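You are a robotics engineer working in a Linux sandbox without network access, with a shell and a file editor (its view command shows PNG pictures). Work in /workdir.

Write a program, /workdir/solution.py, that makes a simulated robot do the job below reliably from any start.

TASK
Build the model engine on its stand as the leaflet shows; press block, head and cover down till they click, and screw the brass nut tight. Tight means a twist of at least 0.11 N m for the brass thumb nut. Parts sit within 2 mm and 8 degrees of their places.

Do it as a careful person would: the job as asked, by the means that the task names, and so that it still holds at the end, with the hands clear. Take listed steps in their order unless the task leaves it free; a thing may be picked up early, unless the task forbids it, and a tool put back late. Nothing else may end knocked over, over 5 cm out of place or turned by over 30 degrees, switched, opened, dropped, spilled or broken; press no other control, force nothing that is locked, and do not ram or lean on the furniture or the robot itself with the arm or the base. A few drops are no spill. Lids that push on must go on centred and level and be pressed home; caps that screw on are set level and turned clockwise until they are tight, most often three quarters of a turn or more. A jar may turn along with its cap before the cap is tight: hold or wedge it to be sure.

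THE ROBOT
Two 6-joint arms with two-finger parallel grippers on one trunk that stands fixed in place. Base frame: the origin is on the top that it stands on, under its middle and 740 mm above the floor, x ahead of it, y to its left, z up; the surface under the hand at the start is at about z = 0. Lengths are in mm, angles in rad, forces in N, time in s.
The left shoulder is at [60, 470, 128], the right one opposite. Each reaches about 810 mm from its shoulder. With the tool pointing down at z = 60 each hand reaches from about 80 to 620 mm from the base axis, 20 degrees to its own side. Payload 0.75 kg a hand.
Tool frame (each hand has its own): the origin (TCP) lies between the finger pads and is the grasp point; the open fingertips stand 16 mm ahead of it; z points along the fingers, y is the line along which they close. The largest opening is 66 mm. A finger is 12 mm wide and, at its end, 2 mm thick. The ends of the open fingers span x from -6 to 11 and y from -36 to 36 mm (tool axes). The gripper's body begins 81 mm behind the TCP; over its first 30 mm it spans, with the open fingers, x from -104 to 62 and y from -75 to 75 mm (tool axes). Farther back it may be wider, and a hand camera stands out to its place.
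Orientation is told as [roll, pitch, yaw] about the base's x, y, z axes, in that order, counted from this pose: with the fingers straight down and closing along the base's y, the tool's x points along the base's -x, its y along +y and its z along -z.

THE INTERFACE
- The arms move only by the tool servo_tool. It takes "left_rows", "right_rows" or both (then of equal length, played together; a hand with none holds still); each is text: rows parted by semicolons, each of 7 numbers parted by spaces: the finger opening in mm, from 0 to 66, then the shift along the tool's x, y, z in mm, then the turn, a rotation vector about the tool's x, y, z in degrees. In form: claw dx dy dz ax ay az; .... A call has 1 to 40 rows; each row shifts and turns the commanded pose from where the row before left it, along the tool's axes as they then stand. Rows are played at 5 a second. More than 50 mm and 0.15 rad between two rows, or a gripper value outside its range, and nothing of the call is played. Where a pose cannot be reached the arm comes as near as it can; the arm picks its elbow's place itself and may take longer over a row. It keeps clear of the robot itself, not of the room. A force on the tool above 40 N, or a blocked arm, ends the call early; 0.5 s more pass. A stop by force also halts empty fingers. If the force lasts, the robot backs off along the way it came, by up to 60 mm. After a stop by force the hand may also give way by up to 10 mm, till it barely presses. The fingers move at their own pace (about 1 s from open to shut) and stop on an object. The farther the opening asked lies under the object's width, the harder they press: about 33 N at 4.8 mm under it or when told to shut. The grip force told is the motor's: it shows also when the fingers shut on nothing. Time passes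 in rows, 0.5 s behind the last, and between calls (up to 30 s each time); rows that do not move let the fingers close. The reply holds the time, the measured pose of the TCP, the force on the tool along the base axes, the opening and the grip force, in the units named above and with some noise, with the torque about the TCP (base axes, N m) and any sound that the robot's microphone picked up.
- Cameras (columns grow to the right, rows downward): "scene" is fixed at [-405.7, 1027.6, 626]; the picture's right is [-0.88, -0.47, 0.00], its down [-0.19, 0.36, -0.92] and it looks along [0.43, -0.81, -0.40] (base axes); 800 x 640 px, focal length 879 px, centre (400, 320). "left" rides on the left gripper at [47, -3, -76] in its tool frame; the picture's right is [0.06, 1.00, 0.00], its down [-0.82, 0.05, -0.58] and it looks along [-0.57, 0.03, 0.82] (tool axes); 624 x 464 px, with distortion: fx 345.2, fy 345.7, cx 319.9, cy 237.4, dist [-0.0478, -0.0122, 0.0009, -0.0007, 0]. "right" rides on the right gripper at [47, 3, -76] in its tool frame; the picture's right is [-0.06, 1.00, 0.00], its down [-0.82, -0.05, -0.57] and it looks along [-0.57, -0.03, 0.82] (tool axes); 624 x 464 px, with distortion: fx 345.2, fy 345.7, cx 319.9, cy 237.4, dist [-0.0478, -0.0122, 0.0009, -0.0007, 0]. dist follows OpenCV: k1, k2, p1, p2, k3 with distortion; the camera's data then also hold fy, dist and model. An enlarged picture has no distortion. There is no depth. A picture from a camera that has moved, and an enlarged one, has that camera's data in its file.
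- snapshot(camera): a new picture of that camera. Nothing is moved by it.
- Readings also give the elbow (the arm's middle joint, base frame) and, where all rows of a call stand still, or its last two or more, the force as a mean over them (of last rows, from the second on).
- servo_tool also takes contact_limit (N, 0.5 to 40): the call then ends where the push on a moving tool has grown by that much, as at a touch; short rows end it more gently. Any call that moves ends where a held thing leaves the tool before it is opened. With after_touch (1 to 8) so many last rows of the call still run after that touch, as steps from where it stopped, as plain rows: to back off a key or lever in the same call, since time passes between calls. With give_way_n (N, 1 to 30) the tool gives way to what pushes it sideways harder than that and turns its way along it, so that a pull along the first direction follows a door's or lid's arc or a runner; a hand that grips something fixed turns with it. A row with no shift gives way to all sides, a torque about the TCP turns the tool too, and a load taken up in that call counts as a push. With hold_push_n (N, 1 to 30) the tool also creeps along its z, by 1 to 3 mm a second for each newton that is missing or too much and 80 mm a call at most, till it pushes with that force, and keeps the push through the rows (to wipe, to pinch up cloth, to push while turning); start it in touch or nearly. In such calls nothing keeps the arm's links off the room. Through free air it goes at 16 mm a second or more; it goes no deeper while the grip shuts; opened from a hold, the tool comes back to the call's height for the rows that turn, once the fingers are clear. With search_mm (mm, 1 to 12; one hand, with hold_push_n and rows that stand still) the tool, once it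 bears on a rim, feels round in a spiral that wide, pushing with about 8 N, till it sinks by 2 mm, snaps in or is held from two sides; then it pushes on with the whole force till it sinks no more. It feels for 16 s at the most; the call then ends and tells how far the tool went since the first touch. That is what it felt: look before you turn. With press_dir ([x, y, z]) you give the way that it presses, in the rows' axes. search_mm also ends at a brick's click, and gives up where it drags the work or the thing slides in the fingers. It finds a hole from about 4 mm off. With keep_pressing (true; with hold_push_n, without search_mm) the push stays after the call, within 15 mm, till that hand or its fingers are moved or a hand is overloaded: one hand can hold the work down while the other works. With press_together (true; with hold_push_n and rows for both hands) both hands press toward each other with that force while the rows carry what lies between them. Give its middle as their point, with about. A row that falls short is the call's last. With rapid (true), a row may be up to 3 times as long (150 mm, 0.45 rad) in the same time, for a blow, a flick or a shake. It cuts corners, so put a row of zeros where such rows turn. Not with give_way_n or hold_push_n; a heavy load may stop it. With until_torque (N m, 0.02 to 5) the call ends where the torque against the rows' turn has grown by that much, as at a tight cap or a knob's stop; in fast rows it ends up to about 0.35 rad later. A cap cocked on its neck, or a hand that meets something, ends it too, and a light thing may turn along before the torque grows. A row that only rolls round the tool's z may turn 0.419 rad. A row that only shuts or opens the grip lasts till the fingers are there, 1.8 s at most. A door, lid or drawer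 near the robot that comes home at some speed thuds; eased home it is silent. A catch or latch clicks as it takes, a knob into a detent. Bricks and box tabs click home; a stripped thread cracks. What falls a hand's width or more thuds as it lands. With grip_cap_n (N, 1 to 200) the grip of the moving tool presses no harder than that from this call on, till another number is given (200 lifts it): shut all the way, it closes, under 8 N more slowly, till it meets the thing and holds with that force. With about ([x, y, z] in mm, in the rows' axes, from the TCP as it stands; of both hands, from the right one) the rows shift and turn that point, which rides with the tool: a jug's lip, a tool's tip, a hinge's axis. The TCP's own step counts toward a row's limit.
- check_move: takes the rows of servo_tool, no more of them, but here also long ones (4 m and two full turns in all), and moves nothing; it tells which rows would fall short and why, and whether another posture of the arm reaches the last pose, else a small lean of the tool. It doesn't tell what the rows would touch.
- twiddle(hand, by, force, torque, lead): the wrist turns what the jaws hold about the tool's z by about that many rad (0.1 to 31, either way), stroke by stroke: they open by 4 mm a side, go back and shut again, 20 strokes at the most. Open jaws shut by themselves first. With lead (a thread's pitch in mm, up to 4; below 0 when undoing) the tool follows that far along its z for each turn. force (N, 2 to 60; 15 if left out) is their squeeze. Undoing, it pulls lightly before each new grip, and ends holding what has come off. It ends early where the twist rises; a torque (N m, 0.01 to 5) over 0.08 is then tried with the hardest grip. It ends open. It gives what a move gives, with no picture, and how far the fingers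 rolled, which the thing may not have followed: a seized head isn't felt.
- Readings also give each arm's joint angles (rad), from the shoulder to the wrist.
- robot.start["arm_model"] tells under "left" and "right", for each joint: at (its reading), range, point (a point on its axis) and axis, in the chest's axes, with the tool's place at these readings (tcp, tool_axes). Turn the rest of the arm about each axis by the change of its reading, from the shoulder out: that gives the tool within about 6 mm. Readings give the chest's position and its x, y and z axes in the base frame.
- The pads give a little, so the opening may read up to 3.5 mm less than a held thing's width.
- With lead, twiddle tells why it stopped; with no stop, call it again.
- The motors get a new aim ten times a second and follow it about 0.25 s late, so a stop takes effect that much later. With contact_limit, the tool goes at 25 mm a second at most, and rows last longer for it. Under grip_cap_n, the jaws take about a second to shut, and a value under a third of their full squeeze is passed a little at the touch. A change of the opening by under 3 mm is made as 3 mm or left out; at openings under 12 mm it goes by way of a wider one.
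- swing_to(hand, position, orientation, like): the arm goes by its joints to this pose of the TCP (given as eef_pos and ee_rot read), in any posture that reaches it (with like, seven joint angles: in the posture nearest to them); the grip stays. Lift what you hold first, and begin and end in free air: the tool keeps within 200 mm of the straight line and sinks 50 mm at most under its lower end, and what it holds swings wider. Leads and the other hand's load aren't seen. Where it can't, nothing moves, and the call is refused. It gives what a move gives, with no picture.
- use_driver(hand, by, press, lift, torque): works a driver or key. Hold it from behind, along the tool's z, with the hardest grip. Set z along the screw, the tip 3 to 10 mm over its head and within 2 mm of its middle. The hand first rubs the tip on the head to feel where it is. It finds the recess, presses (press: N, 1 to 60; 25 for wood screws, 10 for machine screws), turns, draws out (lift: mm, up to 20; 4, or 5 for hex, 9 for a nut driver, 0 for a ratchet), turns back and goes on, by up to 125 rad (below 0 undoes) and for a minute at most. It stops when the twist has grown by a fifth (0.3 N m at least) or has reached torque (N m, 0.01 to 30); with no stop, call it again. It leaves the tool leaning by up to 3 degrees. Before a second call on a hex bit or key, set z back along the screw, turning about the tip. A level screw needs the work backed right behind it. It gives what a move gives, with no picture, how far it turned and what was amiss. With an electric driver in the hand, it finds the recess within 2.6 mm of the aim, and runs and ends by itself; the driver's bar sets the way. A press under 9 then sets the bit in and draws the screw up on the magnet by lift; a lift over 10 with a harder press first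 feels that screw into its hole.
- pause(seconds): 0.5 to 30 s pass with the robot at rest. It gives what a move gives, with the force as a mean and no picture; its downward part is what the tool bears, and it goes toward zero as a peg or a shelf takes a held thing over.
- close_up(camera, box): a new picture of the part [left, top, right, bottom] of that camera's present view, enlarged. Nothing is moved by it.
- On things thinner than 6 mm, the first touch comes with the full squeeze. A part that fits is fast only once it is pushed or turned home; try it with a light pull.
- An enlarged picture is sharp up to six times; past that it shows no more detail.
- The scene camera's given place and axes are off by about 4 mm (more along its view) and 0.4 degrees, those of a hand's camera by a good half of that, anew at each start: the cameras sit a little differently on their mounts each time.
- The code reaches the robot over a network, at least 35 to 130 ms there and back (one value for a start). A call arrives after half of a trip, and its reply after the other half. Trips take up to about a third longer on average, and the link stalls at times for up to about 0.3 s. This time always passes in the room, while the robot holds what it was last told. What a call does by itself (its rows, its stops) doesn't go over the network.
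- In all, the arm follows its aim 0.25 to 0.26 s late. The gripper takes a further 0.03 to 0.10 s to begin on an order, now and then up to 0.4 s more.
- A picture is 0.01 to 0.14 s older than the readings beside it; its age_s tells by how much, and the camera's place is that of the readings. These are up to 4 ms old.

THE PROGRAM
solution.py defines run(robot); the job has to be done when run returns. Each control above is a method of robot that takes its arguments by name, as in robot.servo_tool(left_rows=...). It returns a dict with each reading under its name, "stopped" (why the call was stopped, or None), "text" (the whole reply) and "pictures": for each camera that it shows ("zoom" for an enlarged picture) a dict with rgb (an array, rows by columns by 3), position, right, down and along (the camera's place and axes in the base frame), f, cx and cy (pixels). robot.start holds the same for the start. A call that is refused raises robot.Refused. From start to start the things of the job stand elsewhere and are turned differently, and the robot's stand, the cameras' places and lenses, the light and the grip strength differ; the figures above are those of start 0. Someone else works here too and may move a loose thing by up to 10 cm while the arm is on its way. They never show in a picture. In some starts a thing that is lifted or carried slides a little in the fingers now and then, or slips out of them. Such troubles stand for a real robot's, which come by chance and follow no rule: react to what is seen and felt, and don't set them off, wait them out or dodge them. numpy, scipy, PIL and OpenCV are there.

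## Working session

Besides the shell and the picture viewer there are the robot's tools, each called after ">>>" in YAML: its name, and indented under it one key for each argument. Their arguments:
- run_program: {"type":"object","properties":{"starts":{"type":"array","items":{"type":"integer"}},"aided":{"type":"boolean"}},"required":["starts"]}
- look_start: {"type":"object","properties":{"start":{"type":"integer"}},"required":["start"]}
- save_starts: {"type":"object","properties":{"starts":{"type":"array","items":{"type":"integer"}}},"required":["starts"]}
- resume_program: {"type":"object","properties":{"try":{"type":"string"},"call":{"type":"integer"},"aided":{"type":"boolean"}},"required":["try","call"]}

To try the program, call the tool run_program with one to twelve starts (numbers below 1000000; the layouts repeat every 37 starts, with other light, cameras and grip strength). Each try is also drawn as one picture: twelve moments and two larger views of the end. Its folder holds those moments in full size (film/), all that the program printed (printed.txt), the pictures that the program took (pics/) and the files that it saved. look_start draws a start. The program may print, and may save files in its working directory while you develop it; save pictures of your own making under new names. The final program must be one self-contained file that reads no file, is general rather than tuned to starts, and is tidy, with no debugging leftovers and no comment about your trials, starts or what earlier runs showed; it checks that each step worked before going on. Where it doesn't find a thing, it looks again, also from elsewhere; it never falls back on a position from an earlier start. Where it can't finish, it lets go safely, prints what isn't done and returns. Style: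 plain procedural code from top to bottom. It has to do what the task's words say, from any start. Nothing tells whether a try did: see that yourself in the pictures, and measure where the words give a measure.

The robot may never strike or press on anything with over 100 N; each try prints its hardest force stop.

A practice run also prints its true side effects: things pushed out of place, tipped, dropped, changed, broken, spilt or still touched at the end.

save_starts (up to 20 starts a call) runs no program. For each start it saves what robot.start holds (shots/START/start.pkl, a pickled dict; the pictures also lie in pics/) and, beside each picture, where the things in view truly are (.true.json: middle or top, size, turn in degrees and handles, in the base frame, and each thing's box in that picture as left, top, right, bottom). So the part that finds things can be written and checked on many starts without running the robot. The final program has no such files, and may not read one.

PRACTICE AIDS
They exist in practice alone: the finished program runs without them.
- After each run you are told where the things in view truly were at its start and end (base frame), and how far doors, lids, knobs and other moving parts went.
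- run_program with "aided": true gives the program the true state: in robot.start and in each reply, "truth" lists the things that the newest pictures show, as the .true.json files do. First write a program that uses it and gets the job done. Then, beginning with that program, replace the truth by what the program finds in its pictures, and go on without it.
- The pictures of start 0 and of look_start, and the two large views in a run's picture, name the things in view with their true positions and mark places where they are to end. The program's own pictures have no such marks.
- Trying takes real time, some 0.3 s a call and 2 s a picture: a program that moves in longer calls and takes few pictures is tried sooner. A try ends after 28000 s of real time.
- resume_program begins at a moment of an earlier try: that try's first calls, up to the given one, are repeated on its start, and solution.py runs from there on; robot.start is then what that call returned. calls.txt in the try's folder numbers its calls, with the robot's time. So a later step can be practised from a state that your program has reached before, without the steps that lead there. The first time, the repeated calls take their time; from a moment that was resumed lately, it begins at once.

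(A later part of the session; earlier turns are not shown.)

View /workdir/v/a.png

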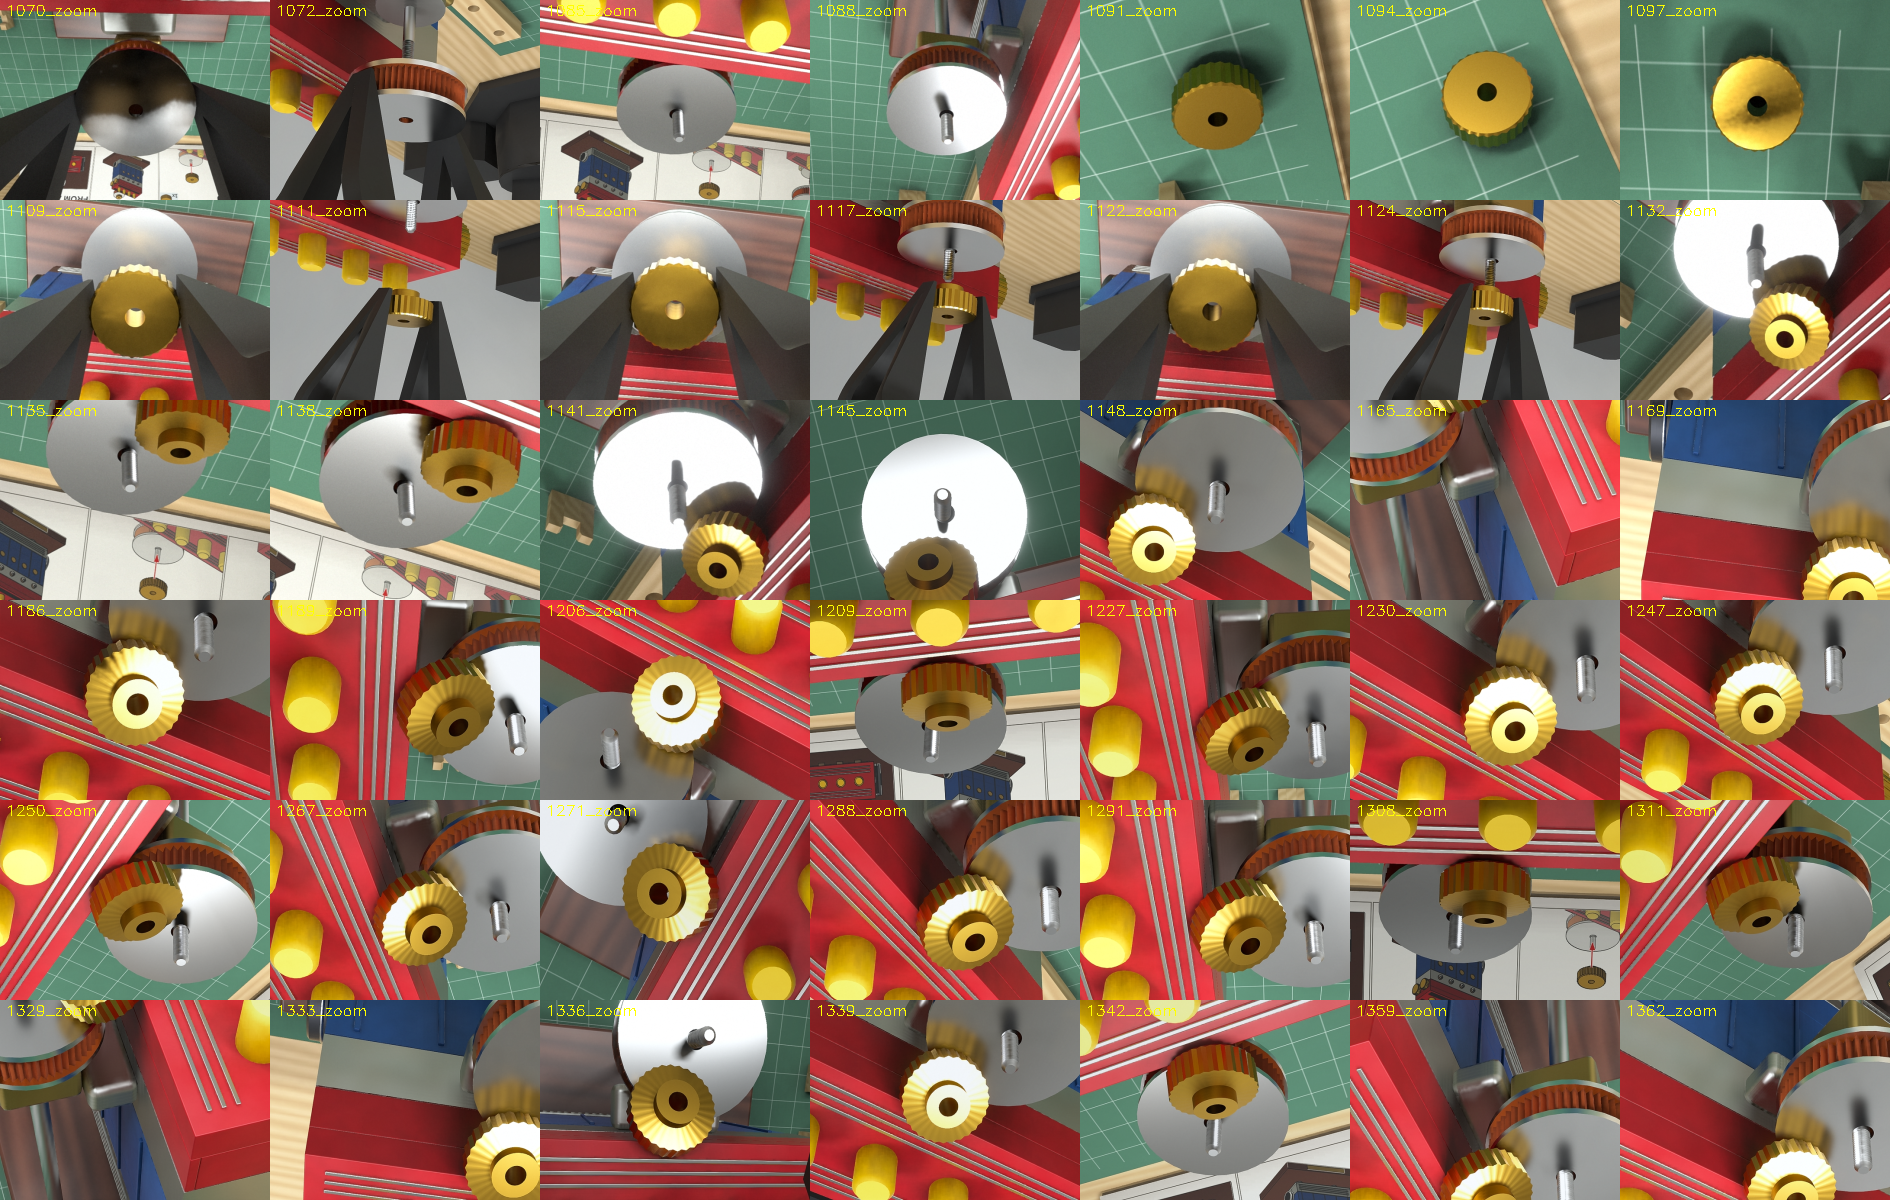

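View /workdir/v/b.png

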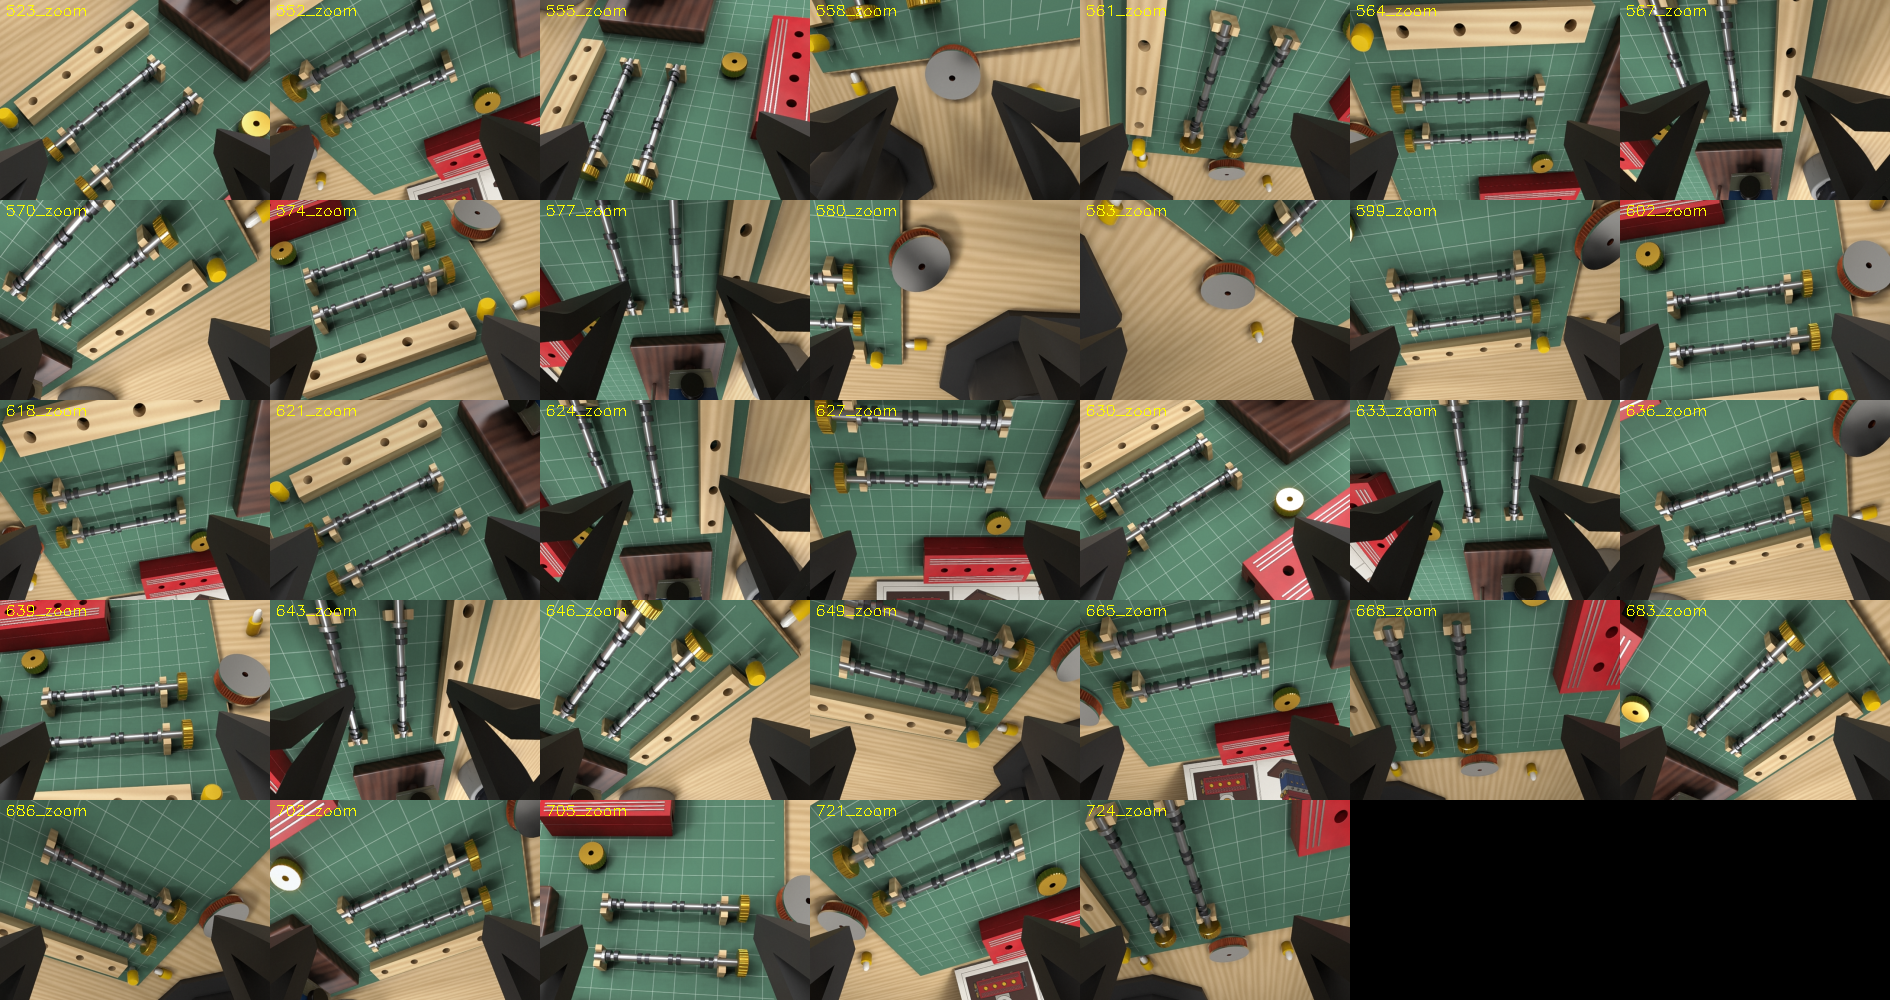

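```bash
cd /workdir && cp -r src old/src_c14 && wc -l src/* && cat src/80_hand.py
```

```text
    98 src/00_base.py
   131 src/10_shape.py
   144 src/20_parts.py
   138 src/30_vision.py
   320 src/40_arm.py
   194 src/50_see.py
   217 src/60_find.py
   125 src/70_plan.py
   205 src/75_look.py
   364 src/80_hand.py
   171 src/90_job.py
  2107 total
# ---------------------------------------------------------------------------------------------------------------------
# Handling a part
# ---------------------------------------------------------------------------------------------------------------------

def reach_for(arm, thing, take, opening):
    """Brings the open fingers to the part, with a last look on the way."""
    grip = inv(thing.T) @ take
    travel(arm, posture(arm, take @ shift(0, 0, -40)))
    views = [look_at(arm, thing).close]
    found = refit(thing, [thing.T], grip[:3, 3], spread((1.2, 1.2, 0.5), (0.008, 0.008, 0.02)), views, arm.things)
    if found.share + likeness(thing.kind, found.T[None], views)[0][0] / 2 < 0.48:
        raise Setback(f"the {thing.kind} has moved")
    thing.T = nearest_spin(thing.kind, found.T, thing.T)
    take = thing.T @ grip
    set_claw(arm, opening)
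    slide(arm, take @ shift(0, 0, -16), 0.25)
    settle(arm, take @ shift(0, 0, -16), [PAD], 1.3)
    close_in(arm, take)


def close_in(arm, take):
    """Goes the last bit to the part. Should the fingertips touch down a little early, a higher grip will do."""
    bias = arm.bias
    with contextlib.suppress(Setback):
        slide(arm, take, 0.15)
        settle(arm, take, [PAD], 0.8)
    miss = point(tool_pose(arm), PAD) - point(take, PAD)
    dbg('take', offset(tool_pose(arm), take) * MR)
    if norm(miss) > 3 or arm.reply[arm.hand + "_ft_force"][2] > 14:
        arm.bias = bias
        slide(arm, shift(0, 0, 0.5) @ tool_pose(arm), 0.15, free=False)
        dbg('EASED', offset(tool_pose(arm), take) * MR, arm.reply[arm.hand + "_ft_force"])
    if norm((point(tool_pose(arm), PAD) - point(take, PAD)) / (6, 6, 5.5)) > 1:
        raise Setback(f"something is in the way of the {arm.hand} hand")


def grasp(arm, thing, hold, width):
    """Shuts the fingers on the part and lifts it."""
    set_claw(arm, 0, grip_cap_n=FITS[thing.kind].squeeze)
    dbg('width', arm.width, arm.reply[arm.hand + '_grip_force'])
    if abs(arm.width + 1 - width) > 4:
        raise Setback(f"the fingers missed the {thing.kind}")
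    arm.held, arm.hold, arm.span = thing, hold, arm.width
    slide(arm, shift(0, 0, 45) @ tool_pose(arm), 0.2)


def pick(thing, way):
    meant = inv(way.take) @ thing.T
    reach_for(way.arm, thing, way.take, way.opening)
    miss = offset(meant, inv(tool_pose(way.arm)) @ thing.T)
    grasp(way.arm, thing, nudge(meant, miss * [1, 0, 1, 0, 1, 0]), way.width)


def hook_block(arms, block):
    """Takes up the block where it lies on its side, too wide for the fingers, and tells which arm has it.

    One finger reaches into a bore and tips the block up, till the other can shut on the wall beside that bore.
    """
    up, things, ways = np.sign(block.T[2, 1]), others(arms[0].things, block), []
    edge = block.T @ shift(0, -27 * up, 0)
    for arm, x, heading, slant in itertools.product(arms, BORES[1:3], (0, np.pi), np.linspace(0.55, 1.05, 6)):
        R = rot(-up * slant * X) @ leaning(heading, 0)
        rim = np.array([x, 7.5 * up, 66])
        take = block.T @ pose(R, rim - R @ (2.5, -33 * up * np.sign(R[1, 1]), 3))
        tipped = edge @ turn(-up * np.r_[np.linspace(0, slant - 0.5, 4), slant][:, None] * X) @ inv(edge) @ block.T
        arc = pose(p=point(tipped[:-1], rim) - point(block.T, rim)) @ take
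        cost = strain(arm, arc, 66, things).max() + 3 * slant - part_gaps("block", shift(0, 0, 5) @ tipped, things).min() / 4
        grip = pose(leaning(heading, 0), (x, 18 * up, 57) - leaning(heading, 0) @ PAD)
        ways.append(Record(cost=cost, arm=arm, arc=arc, hold=inv(grip), slant=slant))
    way = min(ways, key=lambda one: one.cost)
    dbg('HOOK', way.cost, way.arm.hand, way.slant)
    if way.cost > 60:
        raise Setback("there is no room to tip the block up")
    reach_for(way.arm, block, way.arc[0], 66)
    start = tool_pose(way.arm)
    follow(way.arm, posture(way.arm, start @ inv(way.arc[0]) @ way.arc[1:]), 0.08, free=False)
    grasp(way.arm, block, way.hold, 18)
    return way.arm


def watch(arm, thing):
    """Brings the camera to where it sees, from the side, the part that the other hand holds."""
    targets, screens = np.tile(centre(thing), (1500, 1)), body(arm.other)
    q = outlooks(arm, targets, DICE.uniform(260, 460, (1500, 1)), 110, (-1.0, -0.3))
    q = q[hand_gaps(arm, q, 66, screens, 90.0).min(0) > 80][:80]
    if len(q):
        worth, ways = prospects(arm, q, thing, others(arm.things, thing) + screens)
        sidelong = np.minimum(abs(ways @ tool_pose(arm.other)[:3, 1]), 0.7)
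        with contextlib.suppress(Setback):
            travel(arm, q[np.argmax(worth + 3 * sidelong - ways[:, 2])], beside=True)


def check_hold(arm):
    """Measures how the part sits in the fingers, with both cameras: it may have slid. Tells whether that is clear."""
    looks = [look_at(arm, arm.held), look_at(arm.other, arm.held)]
    views = [look.close for look in looks[:1 + looks[1].located]]
    thing, pad, pivot = arm.held, tool_pose(arm) @ shift(*PAD), point(inv(arm.hold), PAD)
    doubt = spread((2.5, 0.6, 2.5), (0.02, 0.08, 0.02), pad[:3, :3])
    guesses = pad @ turn(Y * np.array([[0], [-0.22], [0.22], [-0.44], [0.44]])) @ inv(pad) @ thing.T
    found = refit(thing, guesses, pivot, doubt, views, arm.things)
    if found.share < 0.42:
        slid = pad @ nudge(FLAT, DICE.normal(size=(3000, 6)) * (7, 0, 7, 0, 0.6, 0)) @ inv(pad) @ thing.T
        guesses = slid[np.argsort(-likeness(thing.kind, slid, views, 120)[0])[:10]]
        found = refit(thing, [found.T, *guesses], pivot, doubt, views, arm.things)
    if found.share > 0.3:
        thing.T, arm.hold = found.T, inv(tool_pose(arm)) @ found.T
    return found.share > 0.3


def placings(arm, goal):
    """The tool poses that put the held part at the goal, and the strain of each."""
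    tools = spins(arm.held.kind, goal) @ inv(arm.hold)
    return tools, strain(arm, tools, arm.width + 5, others(arm.things, arm.held))


def aligned(arm, goal, tool):
    """The tool's pose, near the given one, at which the held part is at the goal."""
    return nearest_spin(arm.held.kind, goal, tool @ arm.hold) @ inv(arm.hold)


def realigned(arm, goal, tool, fussy):
    """The same, after a look at how the part is held."""
    if not check_hold(arm) and fussy:
        raise Setback(f"it is not clear how the {arm.held.kind} sits in the fingers")
    tool = aligned(arm, goal, tool)
    if strain(arm, tool, arm.width + 3, others(arm.things, arm.held)) > 100:
        raise Setback(f"the {arm.held.kind} has slid too far in the fingers")
    return tool


def descend(arm, tool, feet, height):
    """Lets the held part down to so high over its goal, and tells how far its feet then are from their places."""
    if not follow(arm, [trim(arm, shift(0, 0, height) @ tool, feet)[1]], 0.06, free=False):
        raise Setback(f"the {arm.held.kind} has met something hard")
    dbg('down', height, offset(tool, tool_pose(arm)) * MR, arm.reply[arm.hand + '_ft_force'][2], arm.reply['stopped'] or '', arm.reply.get('heard', ''), 'feet', (apply(tool_pose(arm), feet) - apply(tool, feet)).mean(0))
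    return (apply(tool_pose(arm), feet) - apply(tool, feet)).mean(0)


def lower(arm, goal, entry):
    """Lines the held part up, so high over the goal, and lets it down. Tells whether it got there."""
    tool, feet = aligned(arm, goal, tool_pose(arm)), apply(arm.hold, FITS[arm.held.kind].feet)
    for wander in 0.9, 1.0, 1.2, 1.5:
        settle(arm, shift(0, 0, entry + 2.5) @ tool, feet)
        miss = descend(arm, tool, feet, entry - 3)
        if norm(miss[:2]) < wander or miss[2] < entry - 3:
            break
    for height in np.linspace(entry - 3, -1.2, 2 + entry // 10)[1:]:
        if miss[2] > 0.5:
            miss = descend(arm, tool, feet, height)
        if miss[2] > height + 5.5:
            return False
    if miss[2] < 1.2:
        return True
    check_hold(arm)
    feet = FITS[arm.held.kind].feet
    dbg('high', (apply(arm.held.T, feet) - apply(goal, feet)).ravel())
    return (apply(arm.held.T, feet) - apply(goal, feet))[:, 2].max() < 5.5


def ease_grip(arm):
    """Slackens the grip by degrees: a sudden release may jolt the engine, and throw the boots out of it."""
    for cap in 12, 7, 5, 3:
        set_claw(arm, 0, grip_cap_n=cap)


def back_off(arm):
    slide(arm, tool_pose(arm) @ shift(0, 0, -40), 0.2)
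    set_claw(arm, 66)


def let_go(arm):
    """Opens the fingers, so that they have no less room outside than inside, and draws them back."""
    thing, arm.held = arm.held, None
    if thing and FITS[thing.kind].squeeze >= 12:
        ease_grip(arm)
    spares = np.arange(2.75, 9)
    room = np.hstack([hand_gaps(arm, arm.q[None], arm.width + 2 * spare, others(arm.things, thing)) for spare in spares])
    able = np.minimum.accumulate((room > np.minimum(room[:, :1] - 0.5, spares)).all(0))
    dbg('spare', spares[able][-1])
    set_claw(arm, arm.width + 2 * spares[able][-1])
    back_off(arm)


def put(arm, goal, entry=4, fussy=False):
    """Takes the held part to the goal, which it starts to enter from so high, and lets go.

    If not fussy, wherever it touches down will do.
    """
    tools, costs = placings(arm, goal)
    dbg('put', costs.min())
    if costs.min() > 60:
        raise Setback(f"the {arm.held.kind} cannot be put there as it is held")
    tool = tools[np.argmin(costs + rows_to(arm, posture(arm, tools)) / 30)]
    travel(arm, posture(arm, shift(0, 0, entry + 30) @ tool))
    watch(arm.other, arm.held)
    tool = realigned(arm, goal, tool, fussy)
    slide(arm, shift(0, 0, entry + 30) @ tool, 0.2)
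    settle(arm, shift(0, 0, entry + 30) @ tool, [PAD], 3)
    for stray in 0, 0, 0, 0.8, 1.2, 1.5:
        slide(arm, shift(0, 0, entry + 7) @ tool, 0.2)
        before, tool = tool, realigned(arm, goal, tool, fussy)
        steady = norm(offset(before, tool) / np.repeat([5, 0.1], 3)) < 1
        if steady and (lower(arm, shift(*stray * unit(DICE.normal(size=2)), 0) @ goal, entry) or not fussy):
            return let_go(arm)
    raise Setback(f"the {arm.held.kind} does not go in")


def set_aside(arm):
    """Puts the held part down on a free patch of the mat: the way it rests best, or else as the grip allows."""
    kind = arm.held.kind
    slide(arm, shift(0, 0, 30) @ tool_pose(arm), 0.2)
    for rests in FITS[kind].rests, [turn(Y * np.pi / 4 * (kind not in BOXES))], [pose(arm.held.T[:3, :3])]:
        places = clear_places(arm.held, arm.things, rests, 24)
        costs = [placings(arm, place)[1].min() for place in places]
        if min(costs, default=np.inf) < 30:
            return put(arm, places[np.argmin(costs)])
    raise Setback(f"there is no room to put the {arm.held.kind} down")


def set_down(arm):
    """Lowers the held part onto whatever is under it, and lets go."""
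    drops = pose(p=-Z * np.arange(600)[:, None])
    room = part_gaps(arm.held.kind, drops @ arm.held.T, others(arm.things, arm.held)).min(0)
    slide(arm, drops[np.argmax(room < 1)] @ tool_pose(arm), 0.1, free=False)
    let_go(arm)


# ---------------------------------------------------------------------------------------------------------------------
# Pressing and screwing
# ---------------------------------------------------------------------------------------------------------------------

# How high over a part's origin the fingertips press on it, and how far apart.
TOPS = dict(crank=(13.6, 11), block=(66, 38), piston=(23, 0), head=(24, 40), cam=(3.5, 0), cover=(28.6, 28), boot=(13, 0))
TIGHT = 0.16  # N m: the twist asked for, and enough over it to make up for the readings' noise.
FREE_THREAD = 36.75  # The stud takes six turns of the nut; for this much of them it runs free of the air cleaner.


def press(arms, thing):
    """Presses on the part's top with the fingertips, ever harder, till it is down. Tells whether it clicked."""
    top, width = TOPS[thing.kind]
    down = -np.inf if thing.kind in BOXES else on_engine(arms[0].things, thing.seat)[2, 3] + top + 1.6
    headings = np.arange(0, 2 * np.pi, np.pi if thing.kind in BOXES else np.pi / 6)
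    R = on_engine(arms[0].things, FLAT)[:3, :3] @ leaning(*np.meshgrid(headings, (-0.2, 0, 0.2))).reshape(-1, 3, 3)
    tools = pose(R, thing.T[:3, 3] + Z * top - R @ TIP)
    costs = np.array([strain(arm, shift(0, 0, 4) @ tools, width, arm.things) for arm in arms])
    side, k = np.unravel_index(costs.argmin(), costs.shape)
    arm, tool = arms[side], tools[k]
    dbg('touch', arm.hand, costs.min(), tool[:3, 2])
    if costs.min() > 200:
        raise Setback("there is no room for the fingers to press")
    travel(arm, posture(arm, tool @ shift(0, 0, -40)))
    locate(arm, picture(arm))
    set_claw(arm, width)
    slide(arm, shift(0, 0, 7) @ tool, 0.2)
    settle(arm, shift(0, 0, 5) @ tool, [TIP], 0.9)
    slide(arm, shift(0, 0, -1) @ tool, 0.06, free=False)
    rest = arm.aim
    for force in (10, 17, 23, 28, 33, 38) if thing.kind in (*BOXES, "piston") else (10, 17, 23, 28):
        through = push(arm, rest, force)
        clicked = "snap" in arm.reply.get("heard", "")
        dbg('press', force, tool_pose(arm)[:3, 3], arm.reply.get('heard', ''), arm.reply['stopped'] or '', arm.reply[arm.hand + '_ft_force'])
        if clicked or not through or point(tool_pose(arm), TIP)[2] < down:
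            break
    if clicked:
        print(f"The {thing.kind} has clicked home.")
    push(arm, rest, 0)
    back_off(arm)
    return clicked


def straddle(arms, spot):
    """Brings the open fingers of the handier arm over the nut, nearly upright, and tells which arm that is.

    A straight elbow makes the hand's height unsteady, so a slight lean is worth while to bend it.
    """
    R = leaning(*np.meshgrid(np.arange(24) * np.pi / 12, np.linspace(-0.16, 0.16, 9))).reshape(-1, 3, 3)
    tools, costs = pose(R, spot + 15 * Z - R @ PAD), []
    for arm in arms:
        q = posture(arm, tools)
        cost = 60 * angle(R[:, :, 2], -Z) ** 2 + 3 / (q[:, 2] - 0.15) + (q[:, 5] / 1.8) ** 8 - mat_in_view(arm, q)
        costs.append(np.where(leeway(arm, q) > 0, cost, np.inf))
    if np.min(costs) == np.inf:
        raise Setback("the nut is out of reach")
    side, k = np.unravel_index(np.argmin(costs), np.shape(costs))
    arm = arms[side]
    dbg('SCREW', arm.hand, np.min(costs), tools[k, :3, 2], posture(arm, tools[k]))
    travel(arm, posture(arm, tools[k]) + (0, -0.1, 0.08, 0, 0.02, 0))
    locate(arm, picture(arm))
    set_claw(arm, 35)
    slide(arm, tools[k], 0.15)
    settle(arm, shift(0, 0, -4) @ tools[k], [PAD], 1.5)
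    return arm


def rolled(arm, spot, roll):
    """Postures that lead to this roll with the pads at the spot. The shoulder, which sticks, has no part in it."""
    q = np.c_[np.tile(arm.q[:5], (7, 1)), np.linspace(arm.q[5], roll, 8)[1:]]
    q[:, 2:5] += (spot - point(tool_pose(arm, q), PAD)) @ inv(sweeps(arm, PAD)[2:5])
    return q


def feel_nut(arm, spot):
    """Moves the spot after the nut, which has centred the shut fingers on itself."""
    if arm.width < 22:
        raise Setback("the fingers have missed the nut")
    tool = tool_pose(arm)
    spot[:2] += 0.7 * tool[:2, 1] * ((point(tool, PAD) - spot)[:2] @ tool[:2, 1])


def grip_nut(arm, spot, roll):
    """Opens the fingers, rolls them back and shuts them on the nut, too lightly to rock the engine."""
    set_claw(arm, 35)
    for _ in range(6):
        follow(arm, rolled(arm, spot, roll), 0.9)
        if norm((point(tool_pose(arm), PAD) - spot) / (1.3, 1.3, 2.5)) < 1:
            break
    set_claw(arm, 0, grip_cap_n=3)
    feel_nut(arm, spot)


def turn_nut(arm, spot, by):
    """Turns the nut clockwise, and gives the twist that the wrist then bears."""
    aims = rolled(arm, spot - Z, arm.q[5] + by) + arm.bias
    aims[:, :2] = arm.aim[:2]
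    play(arm, paced(arm, [arm.aim, *aims], 0.9))
    torques = [reply[arm.hand + "_torque"] for reply in (arm.reply, arm.robot.pause(seconds=0.5))]
    dbg('turn %.2f'%by, 'w', arm.width, (point(tool_pose(arm), PAD) - spot).round(1), 'tw %.2f'%(-np.mean(torques, 0) @ read_pose(arm.reply, arm.hand)[:3, 2]), arm.reply.get('heard') or '', (arm.reply['stopped'] or '')[28:42], [(*map(int, t['centre']), int(t['yaw'])) for t in LOG.robot.truth if 'nut' in t['name']], [int(t['yaw']) for t in LOG.robot.truth if 'boot' in t['name']])
    return -np.mean(torques, 0) @ read_pose(arm.reply, arm.hand)[:3, 2]


def twist_nut(arm, spot, idle):
    """Turns the nut on in small steps with a firm grip, and gives the last twist less the idle one."""
    for cap in 8, 16, 200:
        set_claw(arm, 0, grip_cap_n=cap)
    feel_nut(arm, spot)
    start, twist = arm.q[5], 0.0
    for _ in range(16):
        twist = turn_nut(arm, spot, min(TIGHT + 0.07 - twist, 0.2)) - idle
        if twist > TIGHT or arm.q[5] - start > (1.7 if twist > 0.05 else 0.92):
            break
    ease_grip(arm)
    return twist


def screw(arms, nut):
    """Runs the nut down with light strokes, and does the last bit with firm ones. Tells whether it is tight."""
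    spot = point(on_engine(arms[0].things, nut.seat), 5 * Z)
    arm = straddle(arms, spot)
    middle, idle = arm.q[5], [0.04]
    while nut.turned < FREE_THREAD - 0.1:
        stroke = min(2.1, FREE_THREAD - nut.turned)
        grip_nut(arm, spot, middle - 1.05)
        nut.turned += stroke
        idle.append(turn_nut(arm, spot, stroke))
        feel_nut(arm, spot)
    for _ in range(10):
        grip_nut(arm, spot, middle - 0.52)
        twist = twist_nut(arm, spot, np.clip(np.median(idle), 0.03, 0.08))
        if twist > TIGHT:
            print(f"The nut has taken a twist of {twist:.2f} N m.")
            return True
    return False
```

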